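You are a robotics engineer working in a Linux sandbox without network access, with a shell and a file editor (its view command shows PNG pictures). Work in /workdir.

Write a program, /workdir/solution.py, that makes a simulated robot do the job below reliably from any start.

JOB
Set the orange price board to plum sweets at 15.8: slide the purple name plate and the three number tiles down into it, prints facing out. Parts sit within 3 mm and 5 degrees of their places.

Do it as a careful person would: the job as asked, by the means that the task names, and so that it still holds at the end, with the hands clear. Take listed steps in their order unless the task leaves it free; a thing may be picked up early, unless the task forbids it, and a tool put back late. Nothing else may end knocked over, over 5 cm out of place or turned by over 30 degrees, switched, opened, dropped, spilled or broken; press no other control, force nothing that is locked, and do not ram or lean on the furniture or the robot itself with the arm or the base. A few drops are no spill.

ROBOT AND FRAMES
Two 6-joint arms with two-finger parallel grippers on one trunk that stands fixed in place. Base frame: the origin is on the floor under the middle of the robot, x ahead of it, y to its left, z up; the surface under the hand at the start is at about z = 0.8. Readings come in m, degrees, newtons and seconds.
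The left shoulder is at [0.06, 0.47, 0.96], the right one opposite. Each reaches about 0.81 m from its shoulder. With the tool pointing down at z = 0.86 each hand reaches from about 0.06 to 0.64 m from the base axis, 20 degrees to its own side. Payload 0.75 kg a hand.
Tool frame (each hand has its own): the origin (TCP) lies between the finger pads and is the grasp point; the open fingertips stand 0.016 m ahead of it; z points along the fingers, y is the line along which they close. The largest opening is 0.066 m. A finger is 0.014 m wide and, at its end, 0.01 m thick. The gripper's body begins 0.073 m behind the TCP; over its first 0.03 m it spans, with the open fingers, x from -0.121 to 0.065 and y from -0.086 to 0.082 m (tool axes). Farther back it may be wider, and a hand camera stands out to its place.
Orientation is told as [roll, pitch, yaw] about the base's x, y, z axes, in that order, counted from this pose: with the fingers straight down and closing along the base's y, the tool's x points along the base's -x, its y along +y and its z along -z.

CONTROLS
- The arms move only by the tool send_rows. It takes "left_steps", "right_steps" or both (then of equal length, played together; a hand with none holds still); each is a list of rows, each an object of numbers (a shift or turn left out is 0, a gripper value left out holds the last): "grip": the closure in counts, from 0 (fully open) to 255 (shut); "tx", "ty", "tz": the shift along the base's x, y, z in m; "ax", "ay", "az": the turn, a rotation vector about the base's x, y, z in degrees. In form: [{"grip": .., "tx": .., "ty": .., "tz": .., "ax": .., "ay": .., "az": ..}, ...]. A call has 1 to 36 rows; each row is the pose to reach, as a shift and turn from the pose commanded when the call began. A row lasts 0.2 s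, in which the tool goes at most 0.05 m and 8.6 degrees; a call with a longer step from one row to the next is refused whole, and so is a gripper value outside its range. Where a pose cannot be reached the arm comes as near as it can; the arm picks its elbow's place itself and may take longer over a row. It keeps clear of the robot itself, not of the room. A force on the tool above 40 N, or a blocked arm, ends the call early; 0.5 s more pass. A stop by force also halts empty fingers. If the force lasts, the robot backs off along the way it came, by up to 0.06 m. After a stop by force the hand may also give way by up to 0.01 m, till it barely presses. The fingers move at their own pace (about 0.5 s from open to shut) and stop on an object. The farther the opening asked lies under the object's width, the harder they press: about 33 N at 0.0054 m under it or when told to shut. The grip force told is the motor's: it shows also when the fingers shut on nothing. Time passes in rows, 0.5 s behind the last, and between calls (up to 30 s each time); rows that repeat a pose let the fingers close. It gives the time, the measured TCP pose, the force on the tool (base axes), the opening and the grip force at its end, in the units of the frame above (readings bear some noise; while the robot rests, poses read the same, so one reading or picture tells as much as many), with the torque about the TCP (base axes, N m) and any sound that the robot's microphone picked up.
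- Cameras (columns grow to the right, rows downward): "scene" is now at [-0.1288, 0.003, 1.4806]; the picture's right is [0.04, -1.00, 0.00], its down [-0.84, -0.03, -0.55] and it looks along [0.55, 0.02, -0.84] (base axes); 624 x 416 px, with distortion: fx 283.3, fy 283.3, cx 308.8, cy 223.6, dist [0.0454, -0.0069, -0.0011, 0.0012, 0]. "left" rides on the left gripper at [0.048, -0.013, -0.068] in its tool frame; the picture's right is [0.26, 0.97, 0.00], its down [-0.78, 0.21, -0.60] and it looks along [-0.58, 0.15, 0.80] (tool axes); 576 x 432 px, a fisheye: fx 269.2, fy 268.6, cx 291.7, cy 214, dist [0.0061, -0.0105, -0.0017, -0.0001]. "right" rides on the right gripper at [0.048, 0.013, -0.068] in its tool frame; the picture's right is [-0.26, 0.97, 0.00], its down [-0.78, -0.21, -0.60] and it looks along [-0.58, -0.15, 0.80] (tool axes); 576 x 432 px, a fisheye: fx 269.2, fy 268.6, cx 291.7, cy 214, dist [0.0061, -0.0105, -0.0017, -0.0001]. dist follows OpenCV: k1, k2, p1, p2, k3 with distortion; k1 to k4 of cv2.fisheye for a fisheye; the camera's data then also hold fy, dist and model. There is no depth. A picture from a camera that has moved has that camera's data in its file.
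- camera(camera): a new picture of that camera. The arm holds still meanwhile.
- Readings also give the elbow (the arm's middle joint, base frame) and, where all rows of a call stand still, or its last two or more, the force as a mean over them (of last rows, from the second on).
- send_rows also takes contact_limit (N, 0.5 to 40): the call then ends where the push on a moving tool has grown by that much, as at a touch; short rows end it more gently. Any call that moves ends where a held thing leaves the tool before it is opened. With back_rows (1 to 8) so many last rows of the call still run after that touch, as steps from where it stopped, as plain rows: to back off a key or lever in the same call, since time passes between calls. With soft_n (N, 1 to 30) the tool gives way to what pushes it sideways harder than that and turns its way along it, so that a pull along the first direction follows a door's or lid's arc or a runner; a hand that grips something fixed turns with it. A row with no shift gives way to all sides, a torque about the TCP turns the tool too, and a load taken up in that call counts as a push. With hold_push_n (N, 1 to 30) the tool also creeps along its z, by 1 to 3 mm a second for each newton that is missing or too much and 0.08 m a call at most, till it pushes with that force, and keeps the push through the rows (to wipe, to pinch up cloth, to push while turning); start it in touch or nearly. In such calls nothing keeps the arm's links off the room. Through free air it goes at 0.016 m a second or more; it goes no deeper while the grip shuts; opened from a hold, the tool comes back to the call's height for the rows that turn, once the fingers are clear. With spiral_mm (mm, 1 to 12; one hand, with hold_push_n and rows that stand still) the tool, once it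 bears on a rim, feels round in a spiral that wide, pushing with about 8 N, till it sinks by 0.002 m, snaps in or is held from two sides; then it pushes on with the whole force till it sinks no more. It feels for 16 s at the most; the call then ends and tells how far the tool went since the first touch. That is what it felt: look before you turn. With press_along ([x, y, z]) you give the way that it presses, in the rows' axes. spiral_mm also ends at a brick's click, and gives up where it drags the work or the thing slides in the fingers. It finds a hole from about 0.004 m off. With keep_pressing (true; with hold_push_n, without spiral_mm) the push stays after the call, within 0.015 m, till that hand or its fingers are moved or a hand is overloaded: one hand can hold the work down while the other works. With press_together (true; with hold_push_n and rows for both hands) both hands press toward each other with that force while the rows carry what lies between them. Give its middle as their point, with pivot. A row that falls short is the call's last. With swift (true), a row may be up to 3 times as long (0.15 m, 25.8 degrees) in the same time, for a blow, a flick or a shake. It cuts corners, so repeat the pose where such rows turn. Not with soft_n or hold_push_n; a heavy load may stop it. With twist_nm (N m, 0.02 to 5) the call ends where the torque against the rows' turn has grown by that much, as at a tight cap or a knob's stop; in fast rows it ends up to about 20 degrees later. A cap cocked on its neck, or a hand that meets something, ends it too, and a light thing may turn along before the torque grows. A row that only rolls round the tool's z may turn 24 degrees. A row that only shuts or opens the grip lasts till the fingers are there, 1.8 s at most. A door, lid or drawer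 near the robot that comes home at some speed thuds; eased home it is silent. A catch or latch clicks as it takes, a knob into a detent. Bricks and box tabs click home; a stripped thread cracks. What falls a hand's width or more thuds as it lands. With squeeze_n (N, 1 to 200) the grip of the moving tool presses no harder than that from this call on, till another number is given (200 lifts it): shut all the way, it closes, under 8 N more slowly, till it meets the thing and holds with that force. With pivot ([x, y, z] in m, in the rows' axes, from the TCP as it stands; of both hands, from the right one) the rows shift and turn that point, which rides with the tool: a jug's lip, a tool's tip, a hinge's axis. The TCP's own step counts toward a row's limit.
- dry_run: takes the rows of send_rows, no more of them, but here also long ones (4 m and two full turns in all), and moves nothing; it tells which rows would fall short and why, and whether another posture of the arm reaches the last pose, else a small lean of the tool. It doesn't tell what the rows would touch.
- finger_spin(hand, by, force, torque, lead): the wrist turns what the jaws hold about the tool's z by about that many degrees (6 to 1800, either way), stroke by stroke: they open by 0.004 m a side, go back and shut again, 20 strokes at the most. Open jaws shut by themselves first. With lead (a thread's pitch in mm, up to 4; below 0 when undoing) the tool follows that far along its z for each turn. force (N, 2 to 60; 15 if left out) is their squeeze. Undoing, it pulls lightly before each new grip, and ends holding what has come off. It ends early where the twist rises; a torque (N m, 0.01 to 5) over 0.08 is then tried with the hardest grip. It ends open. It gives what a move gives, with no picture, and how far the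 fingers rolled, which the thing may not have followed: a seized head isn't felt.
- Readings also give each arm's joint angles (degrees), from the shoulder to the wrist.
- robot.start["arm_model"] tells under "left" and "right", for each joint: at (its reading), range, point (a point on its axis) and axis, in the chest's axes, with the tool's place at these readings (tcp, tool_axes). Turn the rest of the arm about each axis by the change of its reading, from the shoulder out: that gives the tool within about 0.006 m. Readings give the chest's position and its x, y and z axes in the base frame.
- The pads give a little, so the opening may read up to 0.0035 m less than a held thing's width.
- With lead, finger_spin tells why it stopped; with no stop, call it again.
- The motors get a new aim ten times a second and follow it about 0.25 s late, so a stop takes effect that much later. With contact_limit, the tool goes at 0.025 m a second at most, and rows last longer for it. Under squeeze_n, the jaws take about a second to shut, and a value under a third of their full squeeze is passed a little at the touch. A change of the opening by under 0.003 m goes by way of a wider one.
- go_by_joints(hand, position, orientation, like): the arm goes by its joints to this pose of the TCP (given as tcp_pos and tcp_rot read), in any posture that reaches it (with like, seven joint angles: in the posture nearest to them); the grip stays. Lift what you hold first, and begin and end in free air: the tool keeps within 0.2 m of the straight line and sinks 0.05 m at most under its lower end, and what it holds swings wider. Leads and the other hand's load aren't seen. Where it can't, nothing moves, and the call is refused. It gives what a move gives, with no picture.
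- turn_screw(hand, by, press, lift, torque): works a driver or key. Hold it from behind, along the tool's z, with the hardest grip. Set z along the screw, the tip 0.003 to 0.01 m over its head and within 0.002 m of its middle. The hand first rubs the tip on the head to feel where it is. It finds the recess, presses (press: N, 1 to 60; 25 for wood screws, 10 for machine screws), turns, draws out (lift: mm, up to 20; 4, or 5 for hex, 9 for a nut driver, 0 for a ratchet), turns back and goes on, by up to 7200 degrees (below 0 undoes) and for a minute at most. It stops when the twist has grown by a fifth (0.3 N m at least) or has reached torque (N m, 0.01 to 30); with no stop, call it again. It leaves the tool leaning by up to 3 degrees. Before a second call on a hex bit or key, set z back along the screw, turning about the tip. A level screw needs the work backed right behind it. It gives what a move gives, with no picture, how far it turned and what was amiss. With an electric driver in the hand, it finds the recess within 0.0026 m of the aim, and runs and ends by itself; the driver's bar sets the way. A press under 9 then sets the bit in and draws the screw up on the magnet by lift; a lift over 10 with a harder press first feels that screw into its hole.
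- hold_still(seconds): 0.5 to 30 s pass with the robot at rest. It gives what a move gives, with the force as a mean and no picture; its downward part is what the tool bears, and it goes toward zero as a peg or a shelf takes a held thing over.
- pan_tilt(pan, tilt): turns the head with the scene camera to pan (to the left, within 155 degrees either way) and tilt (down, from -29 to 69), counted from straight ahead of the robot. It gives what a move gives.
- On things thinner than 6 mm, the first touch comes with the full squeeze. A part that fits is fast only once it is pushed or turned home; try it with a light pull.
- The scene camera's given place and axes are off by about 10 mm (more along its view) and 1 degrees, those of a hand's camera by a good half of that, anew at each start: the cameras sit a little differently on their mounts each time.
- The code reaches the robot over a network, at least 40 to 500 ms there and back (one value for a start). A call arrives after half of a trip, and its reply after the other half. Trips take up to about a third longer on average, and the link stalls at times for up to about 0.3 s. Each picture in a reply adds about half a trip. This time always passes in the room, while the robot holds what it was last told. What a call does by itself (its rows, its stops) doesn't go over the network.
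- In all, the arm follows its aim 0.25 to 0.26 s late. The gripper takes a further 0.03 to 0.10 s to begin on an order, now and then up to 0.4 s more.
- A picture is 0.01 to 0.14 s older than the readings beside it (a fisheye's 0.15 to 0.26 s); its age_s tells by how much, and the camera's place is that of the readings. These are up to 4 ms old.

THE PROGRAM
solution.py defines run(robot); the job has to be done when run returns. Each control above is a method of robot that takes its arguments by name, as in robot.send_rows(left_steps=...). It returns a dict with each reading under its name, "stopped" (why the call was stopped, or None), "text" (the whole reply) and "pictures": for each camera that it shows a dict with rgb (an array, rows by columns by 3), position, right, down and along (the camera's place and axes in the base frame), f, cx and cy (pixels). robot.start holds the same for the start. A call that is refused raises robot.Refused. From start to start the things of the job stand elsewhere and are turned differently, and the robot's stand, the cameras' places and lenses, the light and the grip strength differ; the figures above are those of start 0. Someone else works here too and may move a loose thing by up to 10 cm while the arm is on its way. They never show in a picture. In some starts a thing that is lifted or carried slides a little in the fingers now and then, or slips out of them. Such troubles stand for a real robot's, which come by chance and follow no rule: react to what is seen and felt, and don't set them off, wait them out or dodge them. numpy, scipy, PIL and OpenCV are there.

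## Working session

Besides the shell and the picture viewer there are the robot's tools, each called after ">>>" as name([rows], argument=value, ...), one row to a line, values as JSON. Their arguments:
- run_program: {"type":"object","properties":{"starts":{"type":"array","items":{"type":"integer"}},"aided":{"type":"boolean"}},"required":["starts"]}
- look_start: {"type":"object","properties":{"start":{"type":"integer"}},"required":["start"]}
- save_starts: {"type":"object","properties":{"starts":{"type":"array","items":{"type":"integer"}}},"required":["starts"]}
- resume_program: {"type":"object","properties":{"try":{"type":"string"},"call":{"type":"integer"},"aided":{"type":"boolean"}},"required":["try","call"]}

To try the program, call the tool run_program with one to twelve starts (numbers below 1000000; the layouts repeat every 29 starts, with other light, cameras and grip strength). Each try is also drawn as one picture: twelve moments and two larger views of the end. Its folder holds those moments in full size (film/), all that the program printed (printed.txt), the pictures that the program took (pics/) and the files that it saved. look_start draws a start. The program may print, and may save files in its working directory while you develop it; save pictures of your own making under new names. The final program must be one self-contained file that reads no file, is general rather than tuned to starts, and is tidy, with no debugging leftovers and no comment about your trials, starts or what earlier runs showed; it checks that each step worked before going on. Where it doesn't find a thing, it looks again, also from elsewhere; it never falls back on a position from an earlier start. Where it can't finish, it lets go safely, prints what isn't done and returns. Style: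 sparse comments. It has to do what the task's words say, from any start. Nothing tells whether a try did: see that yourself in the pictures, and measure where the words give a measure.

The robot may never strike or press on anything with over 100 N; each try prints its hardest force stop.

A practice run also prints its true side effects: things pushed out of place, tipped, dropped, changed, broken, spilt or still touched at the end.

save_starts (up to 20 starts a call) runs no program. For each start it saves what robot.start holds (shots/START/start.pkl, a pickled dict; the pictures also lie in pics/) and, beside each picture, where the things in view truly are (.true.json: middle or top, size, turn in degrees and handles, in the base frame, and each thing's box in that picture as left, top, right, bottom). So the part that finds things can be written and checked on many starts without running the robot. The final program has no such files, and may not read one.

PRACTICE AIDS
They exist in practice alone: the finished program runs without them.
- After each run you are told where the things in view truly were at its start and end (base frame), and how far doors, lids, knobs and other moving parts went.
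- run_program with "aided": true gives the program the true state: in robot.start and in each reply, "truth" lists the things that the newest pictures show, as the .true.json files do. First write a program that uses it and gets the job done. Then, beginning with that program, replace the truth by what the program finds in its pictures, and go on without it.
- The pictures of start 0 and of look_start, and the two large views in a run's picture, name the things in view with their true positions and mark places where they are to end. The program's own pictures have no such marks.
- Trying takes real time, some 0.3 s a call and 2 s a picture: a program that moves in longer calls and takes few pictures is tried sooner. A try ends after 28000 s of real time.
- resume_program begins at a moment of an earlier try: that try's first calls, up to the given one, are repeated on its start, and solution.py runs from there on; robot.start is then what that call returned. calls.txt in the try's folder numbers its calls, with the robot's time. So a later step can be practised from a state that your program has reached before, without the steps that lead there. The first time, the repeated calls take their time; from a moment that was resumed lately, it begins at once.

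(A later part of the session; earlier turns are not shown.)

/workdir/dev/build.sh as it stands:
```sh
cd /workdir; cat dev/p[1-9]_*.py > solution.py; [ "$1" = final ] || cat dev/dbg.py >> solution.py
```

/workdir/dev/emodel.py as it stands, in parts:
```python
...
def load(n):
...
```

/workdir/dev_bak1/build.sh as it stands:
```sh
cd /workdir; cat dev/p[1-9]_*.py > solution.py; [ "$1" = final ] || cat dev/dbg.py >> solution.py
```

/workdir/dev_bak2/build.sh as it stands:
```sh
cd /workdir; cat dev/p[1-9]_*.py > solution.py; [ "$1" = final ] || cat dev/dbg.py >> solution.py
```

>>> resume_program(try="runs/025_start322", call=29)

```text
start 322: the program ran to its end; ended at 76 s after 1 calls; force stops 0; side effects: pb plum is still touched; picture: runs/028_start322/film.png
truly, at the start (base frame, m): purple name plate middle [0.292, 0.18, 0.845], turned -90.0 degrees; number one tile middle [0.296, 0.253, 0.845], turned -90.0 degrees; number five tile middle [0.297, 0.049, 0.845], turned -90.0 degrees; number eight tile middle [0.296, 0.369, 0.845], turned -90.0 degrees; green name plate middle [0.291, 0.442, 0.845], turned -90.0 degrees; number three tile middle [0.296, 0.311, 0.845], turned -90.0 degrees; green sweet middle [0.543, -0.303, 0.844], turned 0.0 degrees; green sweet middle [0.496, -0.3, 0.817], turned -1.0 degrees; green sweet middle [0.524, -0.3, 0.83], turned 168.0 degrees; green sweet middle [0.522, -0.302, 0.816], turned 17.0 degrees; green sweet middle [0.497, -0.259, 0.842], turned -11.0 degrees; green sweet middle [0.555, -0.26, 0.856], turned -175.0 degrees; green sweet middle [0.549, -0.247, 0.865], turned 102.0 degrees; green sweet middle [0.531, -0.254, 0.837], turned -29.0 degrees; green sweet middle [0.584, -0.274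, 0.86], turned 130.0 degrees; green sweet middle [0.501, -0.216, 0.857], turned -176.0 degrees
truly, at the end (base frame, m): purple name plate middle [0.395, 0.325, 0.902], turned -90.0 degrees; number one tile middle [0.296, 0.253, 0.845], turned -90.0 degrees; number five tile middle [0.298, 0.049, 0.845], turned -90.0 degrees; number eight tile middle [0.296, 0.369, 0.845], turned -90.0 degrees; number three tile middle [0.296, 0.311, 0.845], turned -90.0 degrees; price board middle [0.395, 0.25, 0.833], turned -90.0 degrees; tile holder middle [0.294, 0.253, 0.808], turned -90.0 degrees; green name plate middle [0.29, 0.442, 0.845], turned -90.0 degrees; tongs middle [0.626, 0.34, 0.815], turned 0.0 degrees; number two tile middle [0.298, 0.107, 0.845], turned -90.0 degrees; sweet scoop middle [0.6, 0.215, 0.821], turned 2.0 degrees; green tub lid middle [0.53, 0.08, 0.864], turned -90.0 degrees; tub with the green lid middle [0.53, 0.08, 0.833], turned -90.0 degrees; green sweet middle [0.497, -0.259, 0.842], turned -11.0 degrees; green sweet middle [0.496, -0.3, 0.817], turned -1.0 degrees; spray bottle trigger middle [0.703, 0.5, 1.025], turned to -0.0 degrees (shut 0.0, open 20.0)
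truly, parts that move: spray bottle trigger turns from 0 (shut) to 20 (open) degrees: -0 at the start, -0 to -0 on the way, -0 at the end
clock: 75.0
left_tcp_pos: [0.3966, 0.328, 0.9347]
left_tcp_rot: [0.3, -4.7, -93.2]
left_ft_force: [-0.3, 0.7, 1.1]
left_ft_torque: [0.03, -0.05, 0.0]
left_grip_width: 0.0033
left_finger_force: 20.0
left_joint angles: [20.5, 4.7, 0.0, 108.9, 4.8, 64.8, -74.6]
left_elbow: [0.1384, 0.4419, 1.2529]
left joints allow a turn about the tool's z of: [100.0, -250.0] None ['stopped', 'text', 'clock', 'left_tcp_pos', 'left_tcp_rot', 'left_ft_force', 'left_ft_torque', 'left_grip_width', 'left_finger_force', 'left_joint angles', 'left_elbow', 'right_tcp_pos', 'right_tcp_rot', 'right_ft_force', 'right_ft_torque', 'right_grip_width', 'right_finger_force', 'right_joint angles', 'right_elbow', "left joints allow a turn about the tool's z of", 'chest position', 'chest axes', 'head pan, tilt', 'pictures', 'arm_model']
```

```bash
cd /workdir; cp /tmp/final_v1.py solution.py; wc -l solution.py; ls runs/027*/pics runs/028*/pics
```

```text
874 solution.py
runs/027_start322/pics:
039_left.json
039_left.png

runs/028_start322/pics:
041_left.json
041_left.png
```

```bash
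cd /workdir; cat dev/dbg.py; cat dev/lib.py | head -60; sh dev/build.sh
```

```text
import pickle, time
np.set_printoptions(precision=2,suppress=True,linewidth=200)
class Rec:
    def __init__(s, robot):
        s._r = robot; s.log = [('start', {}, robot.start)]; s.start = robot.start; s.Refused = robot.Refused
    def __getattr__(s, n):
        def f(**k):
            r = getattr(s._r, n)(**k); s.log.append((n, k, r)); return r
        return f
_f = lambda v: '[' + ' '.join('%.1f' % x for x in v) + ']'
DBG = {'fits': [], 'last': None, 'all': []}
_match = Job.match
def _match2(self, name):
    share, m = _match(self, name)
    others = [(shape, self.in_camera(name)[0] @ twist(m[2]) @ self.poses[o] if self.parents.get(o) == name else self.in_camera(o)[0]) for o, shape in self.shapes.items() if o != name]
    DBG['all'].append(dict(i=max(j for j, l in enumerate(self.robot.log) if l[0] == 'camera'), name=name, k=len(DBG['last']), share=share, T=self.in_camera(name)[0], cov=m[1], v=m[2], opening=self.arm.opening, scene=[(o, self.parents.get(o), self.in_camera(o)[0]) for o in self.shapes]))
    DBG['last'].append((share, m, self.view.outline(self.shapes[name], self.in_camera(name)[0] @ twist(m[2]), others)[1])); return share, m
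Job.match = _match2
_fit = Job.fit
def _fit2(self, name, *a, **k):
    DBG['last'] = L = []; ok = _fit(self, name, *a, **k); slid = len(L) > 1 and L[1][0] > L[0][0] + .04
    q, (H, cov, v, info), uv = L[int(slid)]
    i = max(j for j, l in enumerate(self.robot.log) if l[0] == 'camera')
    DBG['fits'].append((i, name, uv, ok))
    print(i, 'FIT', name, 'ok' if ok else 'NO', 'q %.2f %s n %d' % (q, ('SLID%.2f' % L[0][0] if slid else '(%.2f)' % L[-1][0]) if len(L) > 1 else '-', len(uv)), 'v', _f(v / UNITS), 'chi %.1f' % np.sqrt(v @ inv(cov) @ v), 'sd', _f(np.sqrt(np.diag(inv(info + inv(cov)))) / UNITS),
          'pose', _f(untwist(self.belief.pose[name]) / UNITS) if self.parents.get(name) != 'fingers' else _f(untwist(inv(self.belief.pose[name]) @ DOWN @ place(yaw=90)) / UNITS), 'E ' + _f(self.arm.offset / DEG) + _f(untwist(self.belief.pose['flex']) / UNITS) if self.parents.get(name) == 'base' else '')
    return ok
Job.fit = _fit2
_rr = read_row
def read_row(*a):
    r = _rr(*a); print('0 READ', {k: int(y) for k, y in r.items()}); return r
_go = Job.go
def _go2(self, T, *a, **k):
    try: return _go(self, T, *a, **k)
    finally:
        p = place(z=75)
        print(len(self.robot.log) - 1, 'go', _f(T[:3, 3] / MM), 'miss', _f(gap(self.tool() @ p, T @ p) / UNITS), 'F', _f(next(l[2] for l in self.robot.log[::-1] if 'left_ft_force' in l[2])['left_ft_force']), 'w %.1f' % (self.arm.opening / MM))
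Job.go = _go2
_run = run
def run(robot):
    robot = Rec(robot)
    import sys; out = sys.stdout; sys.stdout = open("dbg.txt", "w") if type(robot._r).__name__ != "Replay" else out
    try: _run(robot)
    finally:
        if type(robot._r).__name__ != 'Replay':
            pickle.dump([(n, k, {**r, 'pictures': {c: {a: b for a, b in p.items() if a != 'rgb'} for c, p in r.get('pictures', {}).items()}}) for n, k, r in robot.log], open('log.pkl', 'wb')); pickle.dump(DBG['fits'], open('fits.pkl', 'wb')); pickle.dump(DBG['all'], open('all.pkl', 'wb'))
            sys.stdout.close(); sys.stdout = out
            print(''.join(l for l in open('dbg.txt') if not l[0].isdigit()))
import sys,pickle,glob,json
sys.path.insert(0,'/workdir/dev')
for _f in sorted(glob.glob('/workdir/dev/p[0-9]_*.py')): exec(compile(open(_f).read(),_f,'exec'))
from mont import mont
np.set_printoptions(precision=2,suppress=True,linewidth=200)
def canvas(pic,bx=None,sc=2,gamma=0.7):
    h,w=pic['rgb'].shape[:2];bx=bx or (0,0,w,h);x0,y0,x1,y1=bx
    im=(255*(pic['rgb'][y0:y1,x0:x1,::-1]/255.)**gamma).astype(np.uint8)
    im=cv2.resize(im,None,fx=sc,fy=sc,interpolation=cv2.INTER_CUBIC)
    def dots(uv,col=(0,255,0),r=1.1):
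        for u in uv: cv2.circle(im,tuple(np.round(((u-np.array(bx[:2])+.5)*sc-.5)*16).astype(int)),int(16*r),col,-1,cv2.LINE_AA,4)
    return im,dots
def start_of(s): return pickle.load(open(f'/workdir/shots/{s}/start.pkl','rb'))
def truth_of(s):
    T={}
    for f in glob.glob(f'/workdir/shots/{s}/pics/*.true.json'):
        for t in json.load(open(f))['things']: T[t['name']]=t
    return T
def tcp_of(r,side='left'):
    T=frame(r[side+'_tcp_pos']);T[:3,:3]=Rotation.from_euler('xyz',r[side+'_tcp_rot'],degrees=True).as_matrix()@np.diag([-1.,1,-1]);return T

def run_dir(n): return glob.glob('/workdir/runs/%03d_start%s'%(int(str(n).split('_')[0]),(str(n).split('_')+['*'])[1]))[0]
def load_log(d):
    log=pickle.load(open(d+'/log.pkl','rb'))
    fs=iter(f for f in sorted(glob.glob(d+'/pics/*.png'),key=lambda f:int(f.split('/')[-1].split('_')[0])) if '/000_' not in f)
    for i,(n,k,r) in enumerate(log):
        for c,p in r.get('pictures',{}).items():
            if 'rgb' not in p: p['rgb']=cv2.imread(next(fs) if i else d+'/pics/000_%s.png'%c)[...,::-1].copy()
    return log
```

>>> run_program(starts=[322])

```text
start 322: the program ran to its end; ended at 360 s after 152 calls; force stops 0; side effects: none; picture: runs/029_start322/film.png
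truly, at the start (base frame, m): purple name plate middle [0.292, 0.18, 0.845], turned -90.0 degrees; number one tile middle [0.296, 0.253, 0.845], turned -90.0 degrees; number five tile middle [0.297, 0.049, 0.845], turned -90.0 degrees; number eight tile middle [0.296, 0.369, 0.845], turned -90.0 degrees; green name plate middle [0.291, 0.442, 0.845], turned -90.0 degrees; number three tile middle [0.296, 0.311, 0.845], turned -90.0 degrees; green sweet middle [0.543, -0.303, 0.844], turned 0.0 degrees; green sweet middle [0.496, -0.3, 0.817], turned -1.0 degrees; green sweet middle [0.524, -0.3, 0.83], turned 168.0 degrees; green sweet middle [0.522, -0.302, 0.816], turned 17.0 degrees; green sweet middle [0.497, -0.259, 0.842], turned -11.0 degrees; green sweet middle [0.555, -0.26, 0.856], turned -175.0 degrees; green sweet middle [0.549, -0.247, 0.865], turned 102.0 degrees; green sweet middle [0.531, -0.254, 0.837], turned -29.0 degrees; green sweet middle [0.584, -0.274, 0.86], turned 130.0 degrees; green sweet middle [0.501, -0.216, 0.857], turned -176.0 degrees
truly, at the end (base frame, m): purple name plate middle [0.395, 0.325, 0.854], turned -90.0 degrees; number one tile middle [0.395, 0.262, 0.854], turned -90.0 degrees; number five tile middle [0.395, 0.215, 0.854], turned -90.0 degrees; number eight tile middle [0.395, 0.16, 0.854], turned -90.0 degrees; number three tile middle [0.296, 0.311, 0.845], turned -90.0 degrees; price board middle [0.395, 0.25, 0.833], turned -90.0 degrees; tile holder middle [0.293, 0.253, 0.808], turned -90.0 degrees; number two tile middle [0.297, 0.107, 0.845], turned -90.0 degrees; green name plate middle [0.29, 0.442, 0.845], turned -90.0 degrees; green tub lid middle [0.53, 0.08, 0.864], turned -90.0 degrees; tub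 with the green lid middle [0.53, 0.08, 0.833], turned -90.0 degrees; sweet scoop middle [0.6, 0.215, 0.821], turned 2.0 degrees; tongs middle [0.626, 0.34, 0.815], turned 0.0 degrees; green sweet middle [0.497, -0.259, 0.842], turned -11.0 degrees; green sweet middle [0.496, -0.3, 0.817], turned -1.0 degrees; green sweet middle [0.524, -0.3, 0.83], turned 168.0 degrees
truly, parts that move: spray bottle trigger turns from 0 (shut) to 20 (open) degrees: -0 at the start, -0 to -0 on the way, -0 at the end
```

```bash
cd /workdir; cp /tmp/final_v1.py solution.py; sed -n 1,50p runs/029_start322/dbg.txt | cut -c1-170; sed -n 20,36p runs/029_start322/calls.txt; python3 - <<'EOF'
import pickle,glob,numpy as np
W=[]
for d in sorted(glob.glob('runs/0[12]*/log.pkl')):
    log=pickle.load(open(d,'rb'))
    w=[];held=False
    for n,k,r in log:
        if n=='send_rows' and 'left_steps' in k and 'grip' in k['left_steps'][0]: held=k['left_steps'][0]['grip']==255
        if held and 'left_grip_width' in r: w.append(r['left_grip_width']*1000)
    if w: W.append((d,min(w),np.median(w),max(w),np.std(w),len(w)))
for x in sorted(W,key=lambda x:x[1])[:12]: print(x[0],np.round(x[1:],2))
print(len(W),sum(x[5] for x in W))
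EOF
```

```text
4 go [318.0 230.1 1020.0] miss [-2.3 3.3 -8.5 1.1 1.0 -0.0] F [-3.3 3.1 -1.6] w 66.0
5 FIT fingers ok q 1.00 - n 171 v [4.8 -1.2 -5.9 -0.7 0.4 -0.4] chi 2.0 sd [0.1 0.1 0.2 0.3 0.2 0.2] pose [0.2 -1.9 76.3 30.8 24.8 -72.4] 
5 FIT board ok q 0.97 - n 249 v [-1.6 -3.8 3.1 2.3 -3.0 0.9] chi 2.5 sd [0.6 0.5 1.2 0.7 0.5 0.4] pose [402.9 251.7 800.0 0.0 -0.0 -1.9] E [-1.2 -0.3 -0.4 2.7 0.7 -0.4][1
0 READ {}
5 FIT board ok q 0.97 - n 249 v [0.5 -0.5 0.5 0.1 -0.1 0.0] chi 1.6 sd [0.4 0.4 0.8 0.5 0.4 0.3] pose [399.2 244.4 800.0 0.0 -0.0 -3.4] E [0.2 -0.4 -0.4 2.4 0.9 -0.4][2.3
7 go [220.7 215.1 1020.0] miss [-0.7 0.8 2.1 -0.4 -0.1 0.1] F [2.7 -4.2 1.6] w 66.0
8 FIT fingers ok q 1.00 - n 169 v [0.0 -0.0 -0.0 -0.1 0.1 -0.1] chi 0.5 sd [0.1 0.1 0.2 0.2 0.2 0.1] pose [0.1 -1.9 76.3 30.7 25.0 -72.5] 
8 FIT holder ok q 0.95 - n 140 v [11.7 -8.9 1.0 -0.1 -0.2 1.0] chi 1.2 sd [0.7 2.0 1.8 0.7 0.6 0.3] pose [297.9 252.0 800.0 -0.0 0.0 -3.1] E [0.3 -0.6 -0.2 2.8 1.0 -0.5][
0 READ {'purple': -74, 'green': 202, '1': -2, '2': -145, '3': 56, '5': -204, '8': 116}
8 FIT purple ok q 0.78 - n 49 v [0.2 -1.0 -0.7 0.2 -3.9 0.1] chi 1.2 sd [0.7 0.6 1.7 0.6 0.4 0.4] pose [-0.0 -74.1 5.0 0.0 -3.9 -0.0] 
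8 FIT green ok q 0.84 - n 50 v [0.7 -6.0 -1.7 -0.2 -3.1 -0.1] chi 1.6 sd [1.0 1.9 2.1 0.5 0.6 0.3] pose [0.0 196.3 5.0 0.0 -3.1 -0.0] 
8 FIT 1 ok q 0.91 - n 55 v [-0.1 4.1 0.3 -0.1 3.4 -0.0] chi 1.3 sd [0.6 0.5 1.2 0.4 0.6 0.3] pose [0.0 1.0 5.0 -0.0 3.4 -0.0] 
8 FIT 2 ok q 0.93 - n 41 v [0.3 -2.1 -0.6 0.1 2.9 0.1] chi 1.0 sd [0.7 0.7 1.4 0.4 0.6 0.3] pose [0.0 -147.2 5.0 0.0 2.8 0.0] 
8 FIT 3 ok q 0.84 - n 49 v [-0.1 4.5 0.2 -0.0 3.5 -0.0] chi 1.3 sd [0.6 0.7 1.2 0.4 0.6 0.3] pose [0.0 60.7 5.0 0.0 3.5 -0.0] 
8 FIT 5 ok q 0.76 - n 41 v [0.2 -2.3 -0.4 0.1 2.6 0.1] chi 0.9 sd [0.8 0.9 1.4 0.4 0.6 0.3] pose [0.0 -206.5 5.0 0.0 2.5 0.0] 
8 FIT 8 ok q 0.90 - n 41 v [-0.0 4.3 0.3 -0.0 3.5 -0.0] chi 1.3 sd [0.7 0.9 1.3 0.4 0.6 0.3] pose [0.0 120.5 5.0 -0.0 3.5 -0.0] 
8 FIT holder ok q 0.96 - n 161 v [-0.1 -0.1 0.1 0.0 -0.0 0.0] chi 0.3 sd [0.4 1.0 0.9 0.3 0.5 0.1] pose [299.6 250.5 800.0 0.0 0.0 -3.1] E [0.3 -0.6 -0.3 2.5 1.1 -0.5][1.
9 go [295.7 178.5 990.0] miss [-0.4 0.8 -2.2 0.3 0.1 0.1] F [-4.6 4.0 -0.9] w 66.0
10 go [295.7 178.5 935.0] miss [2.2 -1.0 1.5 -0.1 -0.1 -0.0] F [0.5 -1.0 2.9] w 66.0
11 FIT holder ok q 1.00 - n 167 v [-6.8 1.7 3.4 1.8 0.9 -0.5] chi 1.5 sd [0.3 2.0 1.2 0.6 1.2 0.1] pose [297.4 248.2 800.0 0.0 0.0 -3.3] E [0.2 -0.4 -0.5 3.1 0.6 -0.7][-1
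11 FIT purple ok q 0.61 (0.61) n 114 v [-0.1 -0.3 0.0 0.1 1.1 0.1] chi 1.0 sd [0.3 0.6 0.7 0.4 0.2 0.2] pose [0.0 -74.1 5.0 0.0 -4.0 0.1] 
12 go [293.9 174.7 887.9] miss [-0.1 -1.6 -1.1 -0.3 -0.4 -0.5] F [1.0 -1.1 3.2] w 66.0
13 FIT holder ok q 0.99 - n 191 v [-0.3 -0.3 0.7 0.2 -0.1 0.0] chi 0.7 sd [0.2 1.1 0.5 0.3 0.5 0.1] pose [297.7 245.8 800.0 0.0 0.0 -3.0] E [0.2 -0.4 -0.5 3.1 0.4 -0.6][-
13 FIT purple ok q 0.59 (0.59) n 159 v [-0.1 -0.1 -0.2 -0.1 0.1 0.1] chi 0.8 sd [0.2 0.5 0.3 0.3 0.2 0.1] pose [-0.0 -73.8 4.9 0.0 -3.8 0.1] 
14 go [293.7 174.2 883.9] miss [-0.0 -0.5 -0.1 0.2 0.2 0.2] F [-4.2 4.5 -0.4] w 66.0
15 go [293.7 174.2 879.9] miss [0.5 -0.2 0.4 0.1 -0.1 -0.0] F [-0.1 -0.3 2.0] w 66.0
17 go [294.1 173.9 900.4] miss [-1.2 0.6 -1.4 0.1 0.5 -0.0] F [-0.9 -0.1 -3.7] w 3.1
18 go [293.5 174.3 985.0] miss [-0.8 1.7 -1.9 0.5 0.0 0.0] F [-0.7 0.3 -4.5] w 3.1
19 go [377.3 319.1 985.4] miss [-1.1 -0.4 0.2 -0.0 0.1 0.2] F [-5.9 0.9 -2.3] w 3.1
20 FIT purple ok q 0.84 SLID0.76 n 129 v [-0.8 -0.5 2.2 -0.4 0.2 -0.2] chi 0.8 sd [0.2 0.4 1.3 0.4 0.2 0.3] pose [0.5 1.8 73.3 -7.6 -0.2 0.2] 
20 FIT board ok q 0.99 - n 141 v [-4.3 -2.5 0.9 -0.1 -0.2 0.3] chi 1.5 sd [0.2 0.5 0.9 0.5 0.3 0.2] pose [395.2 239.1 800.0 0.0 -0.0 -2.8] E [0.6 -0.3 -0.6 3.1 0.4 0.1][-
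21 go [399.3 316.0 983.3] miss [0.6 -0.1 -0.1 -0.2 0.1 -0.5] F [-6.2 1.2 -2.4] w 3.1
22 go [399.3 316.0 965.3] miss [0.8 1.9 -0.0 0.2 0.0 0.2] F [1.2 1.7 2.3] w 3.1
23 FIT purple ok q 0.85 (0.85) n 124 v [0.0 -0.0 -0.8 0.1 0.1 0.2] chi 0.9 sd [0.1 0.3 0.8 0.3 0.1 0.2] pose [0.3 2.0 74.1 -7.7 -0.3 0.0] 
23 FIT board ok q 0.95 - n 133 v [-0.3 0.4 -0.2 0.1 -0.1 0.0] chi 0.9 sd [0.2 0.4 0.8 0.4 0.2 0.1] pose [394.6 239.4 800.0 0.0 -0.0 -2.6] E [0.6 -0.4 -0.7 3.1 0.5 0.2][-3
24 go [398.3 316.4 952.2] miss [-0.9 -0.8 -0.9 0.1 0.1 0.0] F [0.8 -0.1 1.4] w 3.1
25 FIT purple ok q 0.87 (0.85) n 150 v [-0.0 -0.0 -0.1 -0.0 0.0 0.0] chi 0.2 sd [0.1 0.3 0.7 0.2 0.1 0.2] pose [0.3 2.0 74.2 -7.7 -0.3 0.0] 
25 FIT board ok q 0.96 - n 130 v [0.3 0.1 -0.1 0.0 -0.1 -0.0] chi 0.9 sd [0.2 0.3 0.7 0.3 0.2 0.1] pose [394.6 239.1 800.0 0.0 -0.0 -2.5] E [0.6 -0.3 -0.6 3.1 0.4 0.3][-3
26 go [398.3 316.2 948.3] miss [-0.3 -0.9 0.5 0.1 0.1 -0.2] F [0.7 -0.1 2.5] w 3.1
27 go [398.3 316.2 945.3] miss [0.3 -0.4 0.2 -0.0 -0.0 -0.1] F [1.4 -1.0 2.1] w 3.1
28 go [398.3 316.2 942.8] miss [-0.1 -0.2 0.0 -0.0 -0.0 -0.0] F [0.8 0.1 2.4] w 3.1
29 go [398.3 316.2 939.3] miss [-0.1 -0.1 0.4 -0.1 -0.1 -0.0] F [1.4 -0.7 1.8] w 3.1
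30 go [398.3 316.2 936.3] miss [-0.2 -0.2 0.4 -0.1 -0.1 0.0] F [0.1 -1.0 2.5] w 3.1
31 go [398.3 316.2 932.3] miss [0.0 -0.1 0.5 -0.2 -0.2 0.2] F [0.4 -0.6 2.8] w 3.1
32 go [398.3 316.2 926.3] miss [-0.4 -0.3 -0.1 -0.1 -0.1 0.1] F [0.2 -1.1 2.0] w 3.1
33 go [398.3 316.2 918.3] miss [-0.0 -0.1 0.5 -0.1 -0.3 0.2] F [1.7 -0.4 1.9] w 3.1
34 go [398.3 316.2 910.3] miss [-0.2 -0.2 0.1 -0.2 -0.4 0.2] F [1.2 -1.1 2.1] w 3.1
35 go [398.3 316.2 902.3] miss [0.1 -0.5 0.6 -0.2 -0.3 0.0] F [1.8 -0.8 2.1] w 3.1
36 go [398.3 316.2 891.3] miss [-1.0 -0.4 -0.4 -0.1 -0.0 0.1] F [-1.7 0.5 1.5] w 3.1
37 go [398.3 316.2 888.3] miss [0.2 -0.4 1.5 -0.2 -0.2 0.0] F [-3.9 0.6 2.0] w 3.1
20 56.0 s camera
21 62.1 s send_rows
22 64.5 s send_rows
23 65.0 s camera
24 71.7 s send_rows
25 72.2 s camera
26 75.9 s send_rows
27 77.5 s send_rows
28 78.9 s send_rows
29 80.4 s send_rows
30 82.0 s send_rows
31 83.6 s send_rows
32 86.0 s send_rows
33 88.3 s send_rows
34 90.8 s send_rows
35 93.2 s send_rows
36 95.8 s send_rows
runs/014_start7/log.pkl [ 2.5   3.    3.1   0.24 93.  ]
runs/010_start1/log.pkl [ 2.6   2.8   2.9   0.11 81.  ]
runs/011_start5/log.pkl [ 2.6   2.7   2.9   0.13 77.  ]
runs/014_start12/log.pkl [2.60e+00 2.70e+00 2.80e+00 9.00e-02 1.04e+02]
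runs/016_start18/log.pkl [ 2.6   2.7   2.9   0.13 85.  ]
runs/022_start28/log.pkl [  2.6    2.9    2.9    0.14 106.  ]
runs/022_start36/log.pkl [ 2.6  2.8  2.8  0.1 89. ]
runs/011_start3/log.pkl [ 2.7  2.9  2.9  0.1 37. ]
runs/011_start4/log.pkl [ 2.7   3.    3.1   0.14 77.  ]
runs/013_start3/log.pkl [2.7e+00 2.8e+00 2.9e+00 8.0e-02 9.3e+01]
runs/014_start6/log.pkl [ 2.7   3.    3.1   0.14 97.  ]
runs/016_start15/log.pkl [ 2.7   3.    3.    0.12 86.  ]
41 3449
```

```bash
cd /workdir; python3 - <<'EOF'
import cv2,numpy as np,json,glob
fs=['runs/025_start322/pics/%s_left.png'%n for n in ('016','025','029','032')]+['runs/027_start322/pics/039_left.png','runs/028_start322/pics/041_left.png']
g=sorted(glob.glob('runs/029_start322/pics/*_left.png'));print(g[:9])
fs+=[g[4],g[7]]
ims=[]
for f in fs:
    im=cv2.imread(f)[0:300,200:420];im=cv2.resize((255*(im/255.)**.7).astype(np.uint8),None,fx=2,fy=2,interpolation=cv2.INTER_CUBIC)
    cv2.putText(im,f[5:8]+' '+f[-12:-9],(5,20),0,.7,(0,255,255),2);ims.append(im)
    j=json.load(open(f[:-4]+'.json'));print(f,j.get('position'))
cv2.imwrite('/tmp/m1.png',np.vstack([np.hstack(ims[:4]),np.hstack(ims[4:])]))
EOF
```

```text
['runs/029_start322/pics/000_left.png', 'runs/029_start322/pics/005_left.png', 'runs/029_start322/pics/009_left.png', 'runs/029_start322/pics/013_left.png', 'runs/029_start322/pics/016_left.png', 'runs/029_start322/pics/025_left.png', 'runs/029_start322/pics/029_left.png', 'runs/029_start322/pics/032_left.png', 'runs/029_start322/pics/055_left.png']
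runs/025_start322/pics/016_left.png [0.2872, 0.2367, 0.9453]
runs/025_start322/pics/025_left.png [0.3691, 0.3839, 1.0449]
runs/025_start322/pics/029_left.png [0.3883, 0.3795, 1.0251]
runs/025_start322/pics/032_left.png [0.3864, 0.3802, 1.0112]
runs/027_start322/pics/039_left.png [0.3868, 0.382, 1.0021]
runs/028_start322/pics/041_left.png [0.3865, 0.3814, 0.9978]
runs/029_start322/pics/016_left.png [0.2874, 0.2368, 0.9446]
runs/029_start322/pics/032_left.png [0.3864, 0.3798, 1.011]
```

View /tmp/m1.png

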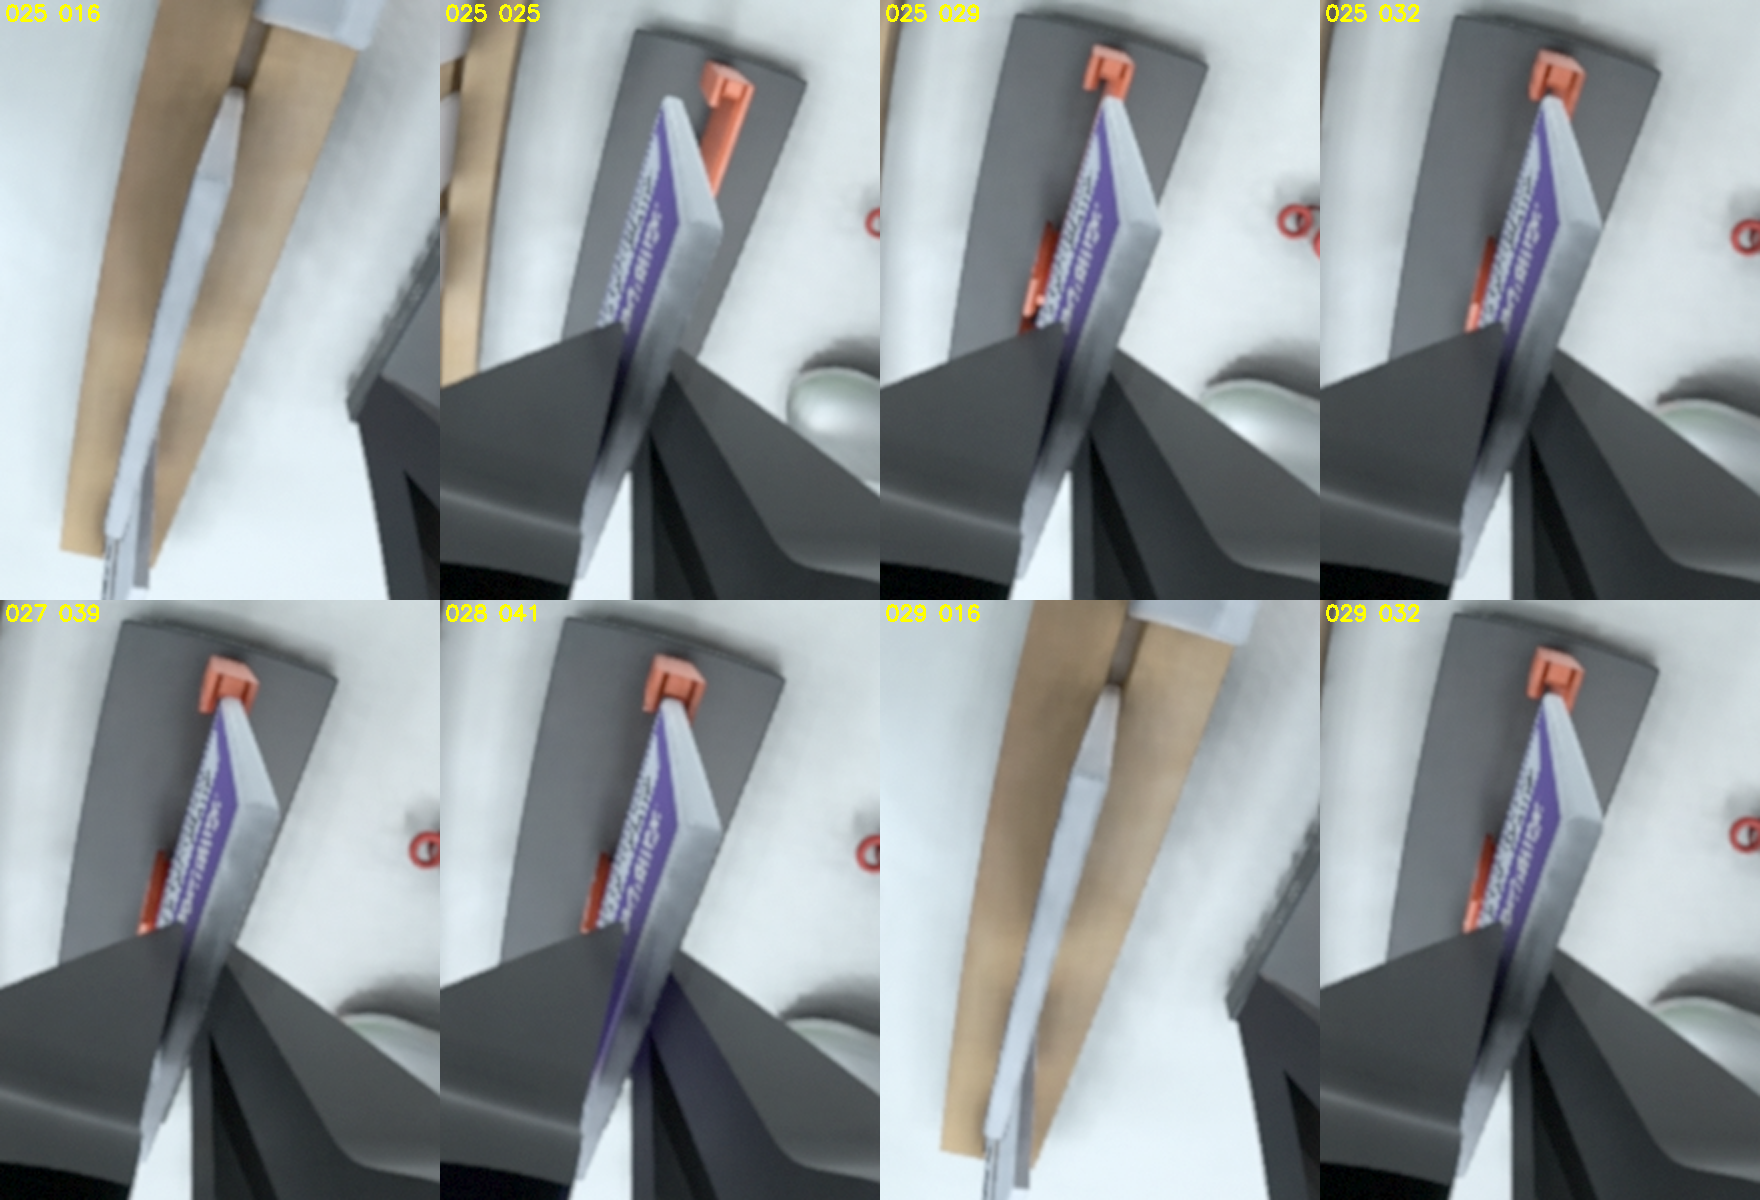

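```bash
cd /workdir; grep -E 'FIT (purple|1|5|8) ' runs/029_start322/dbg.txt | cut -c1-150 | sed -n 5,60p; sh dev/build.sh
```

```text
11 FIT purple ok q 0.61 (0.61) n 114 v [-0.1 -0.3 0.0 0.1 1.1 0.1] chi 1.0 sd [0.3 0.6 0.7 0.4 0.2 0.2] pose [0.0 -74.1 5.0 0.0 -4.0 0.1] 
13 FIT purple ok q 0.59 (0.59) n 159 v [-0.1 -0.1 -0.2 -0.1 0.1 0.1] chi 0.8 sd [0.2 0.5 0.3 0.3 0.2 0.1] pose [-0.0 -73.8 4.9 0.0 -3.8 0.1] 
20 FIT purple ok q 0.84 SLID0.76 n 129 v [-0.8 -0.5 2.2 -0.4 0.2 -0.2] chi 0.8 sd [0.2 0.4 1.3 0.4 0.2 0.3] pose [0.5 1.8 73.3 -7.6 -0.2 0.2] 
23 FIT purple ok q 0.85 (0.85) n 124 v [0.0 -0.0 -0.8 0.1 0.1 0.2] chi 0.9 sd [0.1 0.3 0.8 0.3 0.1 0.2] pose [0.3 2.0 74.1 -7.7 -0.3 0.0] 
25 FIT purple ok q 0.87 (0.85) n 150 v [-0.0 -0.0 -0.1 -0.0 0.0 0.0] chi 0.2 sd [0.1 0.3 0.7 0.2 0.1 0.2] pose [0.3 2.0 74.2 -7.7 -0.3 0.0] 
43 FIT purple ok q 0.89 - n 135 v [0.3 0.2 0.4 -0.1 -0.5 0.1] chi 1.2 sd [0.3 0.5 1.0 0.4 0.2 0.2] pose [0.3 75.4 14.4 -0.1 -0.5 0.1] 
46 FIT 1 ok q 0.61 (0.65) n 86 v [-0.1 -1.5 -0.2 0.1 -0.2 0.1] chi 1.1 sd [0.3 0.6 0.6 0.3 0.2 0.3] pose [-0.0 1.4 5.0 -0.0 3.2 0.1] 
48 FIT 1 ok q 0.89 - n 96 v [0.1 -0.7 -0.1 0.0 0.1 0.2] chi 1.2 sd [0.2 0.4 0.4 0.2 0.2 0.2] pose [0.0 1.5 5.0 -0.0 3.3 0.2] 
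55 FIT 1 ok q 0.90 - n 86 v [-0.6 -0.5 -0.6 -0.8 0.2 -0.2] chi 1.1 sd [0.1 0.5 1.0 0.4 0.2 0.4] pose [0.3 2.6 75.8 -7.2 -0.2 0.1] 
58 FIT 1 ok q 0.82 (0.82) n 78 v [0.0 -0.1 -0.0 -0.1 -0.0 0.1] chi 0.5 sd [0.1 0.4 1.0 0.3 0.2 0.3] pose [0.3 2.6 75.8 -7.2 -0.2 0.0] 
60 FIT 1 ok q 0.81 (0.82) n 84 v [-0.1 -0.0 -0.0 -0.0 0.0 -0.0] chi 0.6 sd [0.1 0.4 1.0 0.3 0.1 0.3] pose [0.3 2.6 75.9 -7.1 -0.3 0.1] 
78 FIT 1 ok q 0.83 - n 69 v [0.1 -0.1 -0.5 0.0 0.2 0.1] chi 0.5 sd [0.4 0.5 1.1 0.4 0.3 0.3] pose [0.1 12.7 13.5 0.0 0.2 0.1] 
81 FIT 5 ok q 0.81 SLID0.74 n 69 v [0.1 1.3 -0.2 -0.2 0.6 0.2] chi 0.9 sd [0.3 0.7 0.8 0.5 0.3 0.3] pose [0.0 -204.8 5.0 -0.0 3.4 0.2] 
83 FIT 5 ok q 0.88 - n 94 v [0.2 -0.2 -0.2 0.3 0.1 0.2] chi 1.4 sd [0.3 0.5 0.5 0.4 0.2 0.2] pose [0.1 -204.8 5.0 -0.0 3.4 0.3] 
90 FIT 5 ok q 0.83 (0.84) n 87 v [-0.5 -1.3 0.2 -0.5 0.4 -0.1] chi 0.8 sd [0.1 0.5 1.0 0.4 0.2 0.4] pose [0.0 2.5 75.0 -7.5 -0.3 0.0] 
93 FIT 5 ok q 0.83 (0.83) n 88 v [0.0 -0.1 -0.0 -0.0 -0.0 0.1] chi 0.4 sd [0.1 0.4 1.0 0.3 0.2 0.3] pose [-0.0 2.5 75.0 -7.5 -0.3 -0.0] 
95 FIT 5 ok q 0.82 (0.83) n 85 v [-0.0 0.0 0.0 -0.0 0.0 -0.0] chi 0.5 sd [0.1 0.4 1.0 0.3 0.1 0.3] pose [-0.0 2.5 75.0 -7.5 -0.4 -0.0] 
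114 FIT 5 ok q 0.86 - n 69 v [0.1 -0.0 -0.5 0.0 0.4 0.1] chi 0.7 sd [0.4 0.5 1.1 0.4 0.4 0.3] pose [0.1 -34.8 13.6 0.0 0.3 0.1] 
117 FIT 8 ok q 0.68 (0.68) n 78 v [-0.1 -2.5 -0.3 0.0 -0.4 0.1] chi 1.3 sd [0.3 0.6 0.7 0.3 0.2 0.3] pose [-0.1 119.6 5.0 -0.0 3.3 0.0] 
119 FIT 8 ok q 0.83 (0.85) n 75 v [0.1 -0.6 0.2 0.1 0.3 0.0] chi 2.2 sd [0.2 0.4 0.4 0.2 0.2 0.2] pose [-0.0 119.6 5.0 -0.0 3.2 0.1] 
126 FIT 8 ok q 0.61 (0.59) n 88 v [-0.3 -0.1 -0.5 -0.5 0.1 0.7] chi 1.2 sd [0.2 0.5 1.0 0.4 0.2 0.5] pose [0.2 1.4 75.3 -7.5 -0.1 -0.6] 
129 FIT 8 ok q 0.69 SLID0.60 n 80 v [-0.2 0.2 -0.0 0.1 0.1 -0.1] chi 0.5 sd [0.2 0.5 1.6 0.5 0.2 0.4] pose [0.2 1.4 75.3 -7.6 -0.2 -0.6] 
131 FIT 8 ok q 0.73 (0.74) n 89 v [-0.1 0.0 0.1 -0.0 0.0 -0.1] chi 0.3 sd [0.2 0.4 1.5 0.4 0.2 0.4] pose [0.3 1.3 75.2 -7.5 -0.2 -0.5] 
149 FIT 8 ok q 0.96 - n 53 v [0.0 -0.2 -0.8 0.2 -0.1 0.1] chi 0.7 sd [0.4 0.5 1.1 0.4 0.4 0.3] pose [-0.0 -90.4 13.3 0.1 -0.1 0.1] 
152 FIT purple ok q 0.79 - n 43 v [0.1 0.0 -2.1 -0.2 -0.1 -0.1] chi 0.7 sd [0.6 0.6 1.4 0.6 0.6 0.3] pose [-0.0 75.3 12.2 -0.1 -0.1 -0.0] 
152 FIT 1 ok q 0.98 - n 39 v [0.2 -0.2 0.2 0.0 -0.5 0.0] chi 0.8 sd [0.5 0.5 1.2 0.5 0.4 0.4] pose [0.1 12.6 14.3 0.0 -0.4 0.0] 
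152 FIT 5 ok q 0.97 - n 40 v [0.2 -0.0 1.0 -0.1 -0.5 0.0] chi 0.8 sd [0.5 0.5 1.2 0.5 0.4 0.3] pose [0.1 -34.8 15.1 -0.0 -0.4 0.0] 
152 FIT 8 ok q 0.93 - n 28 v [0.0 -0.1 -0.6 0.1 -0.0 0.0] chi 0.3 sd [0.5 0.6 1.4 0.5 0.6 0.3] pose [-0.0 -90.3 13.5 0.1 -0.0 0.0] 
```

>>> run_program(starts=[322,322,322,322])

```text
start 322: the program ran to its end; ended at 381 s after 160 calls; force stops 0; side effects: none; picture: runs/030_start322/film.png
truly, at the start (base frame, m): purple name plate middle [0.292, 0.18, 0.845], turned -90.0 degrees; number one tile middle [0.296, 0.253, 0.845], turned -90.0 degrees; number five tile middle [0.297, 0.049, 0.845], turned -90.0 degrees; number eight tile middle [0.296, 0.369, 0.845], turned -90.0 degrees; green name plate middle [0.291, 0.442, 0.845], turned -90.0 degrees; number three tile middle [0.296, 0.311, 0.845], turned -90.0 degrees; green sweet middle [0.543, -0.303, 0.844], turned 0.0 degrees; green sweet middle [0.496, -0.3, 0.817], turned -1.0 degrees; green sweet middle [0.524, -0.3, 0.83], turned 168.0 degrees; green sweet middle [0.522, -0.302, 0.816], turned 17.0 degrees; green sweet middle [0.497, -0.259, 0.842], turned -11.0 degrees; green sweet middle [0.555, -0.26, 0.856], turned -175.0 degrees; green sweet middle [0.549, -0.247, 0.865], turned 102.0 degrees; green sweet middle [0.531, -0.254, 0.837], turned -29.0 degrees; green sweet middle [0.584, -0.274, 0.86], turned 130.0 degrees; green sweet middle [0.501, -0.216, 0.857], turned -176.0 degrees
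truly, at the end (base frame, m): purple name plate middle [0.395, 0.324, 0.854], turned -90.0 degrees; number one tile middle [0.395, 0.262, 0.854], turned -90.0 degrees; number five tile middle [0.395, 0.215, 0.854], turned -90.0 degrees; number eight tile middle [0.395, 0.16, 0.854], turned -90.0 degrees; number three tile middle [0.296, 0.311, 0.845], turned -90.0 degrees; price board middle [0.395, 0.25, 0.833], turned -90.0 degrees; tile holder middle [0.294, 0.253, 0.808], turned -90.0 degrees; number two tile middle [0.297, 0.107, 0.845], turned -90.0 degrees; green name plate middle [0.291, 0.442, 0.845], turned -90.0 degrees; green tub lid middle [0.53, 0.08, 0.864], turned -90.0 degrees; tub with the green lid middle [0.53, 0.08, 0.833], turned -90.0 degrees; sweet scoop middle [0.6, 0.215, 0.821], turned 2.0 degrees; tongs middle [0.626, 0.34, 0.815], turned 0.0 degrees; green sweet middle [0.497, -0.259, 0.842], turned -11.0 degrees; green sweet middle [0.496, -0.3, 0.817], turned -1.0 degrees; green sweet middle [0.524, -0.3, 0.83], turned 168.0 degrees
truly, parts that move: spray bottle trigger turns from 0 (shut) to 20 (open) degrees: -0 at the start, -0 to -0 on the way, -0 at the end
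```

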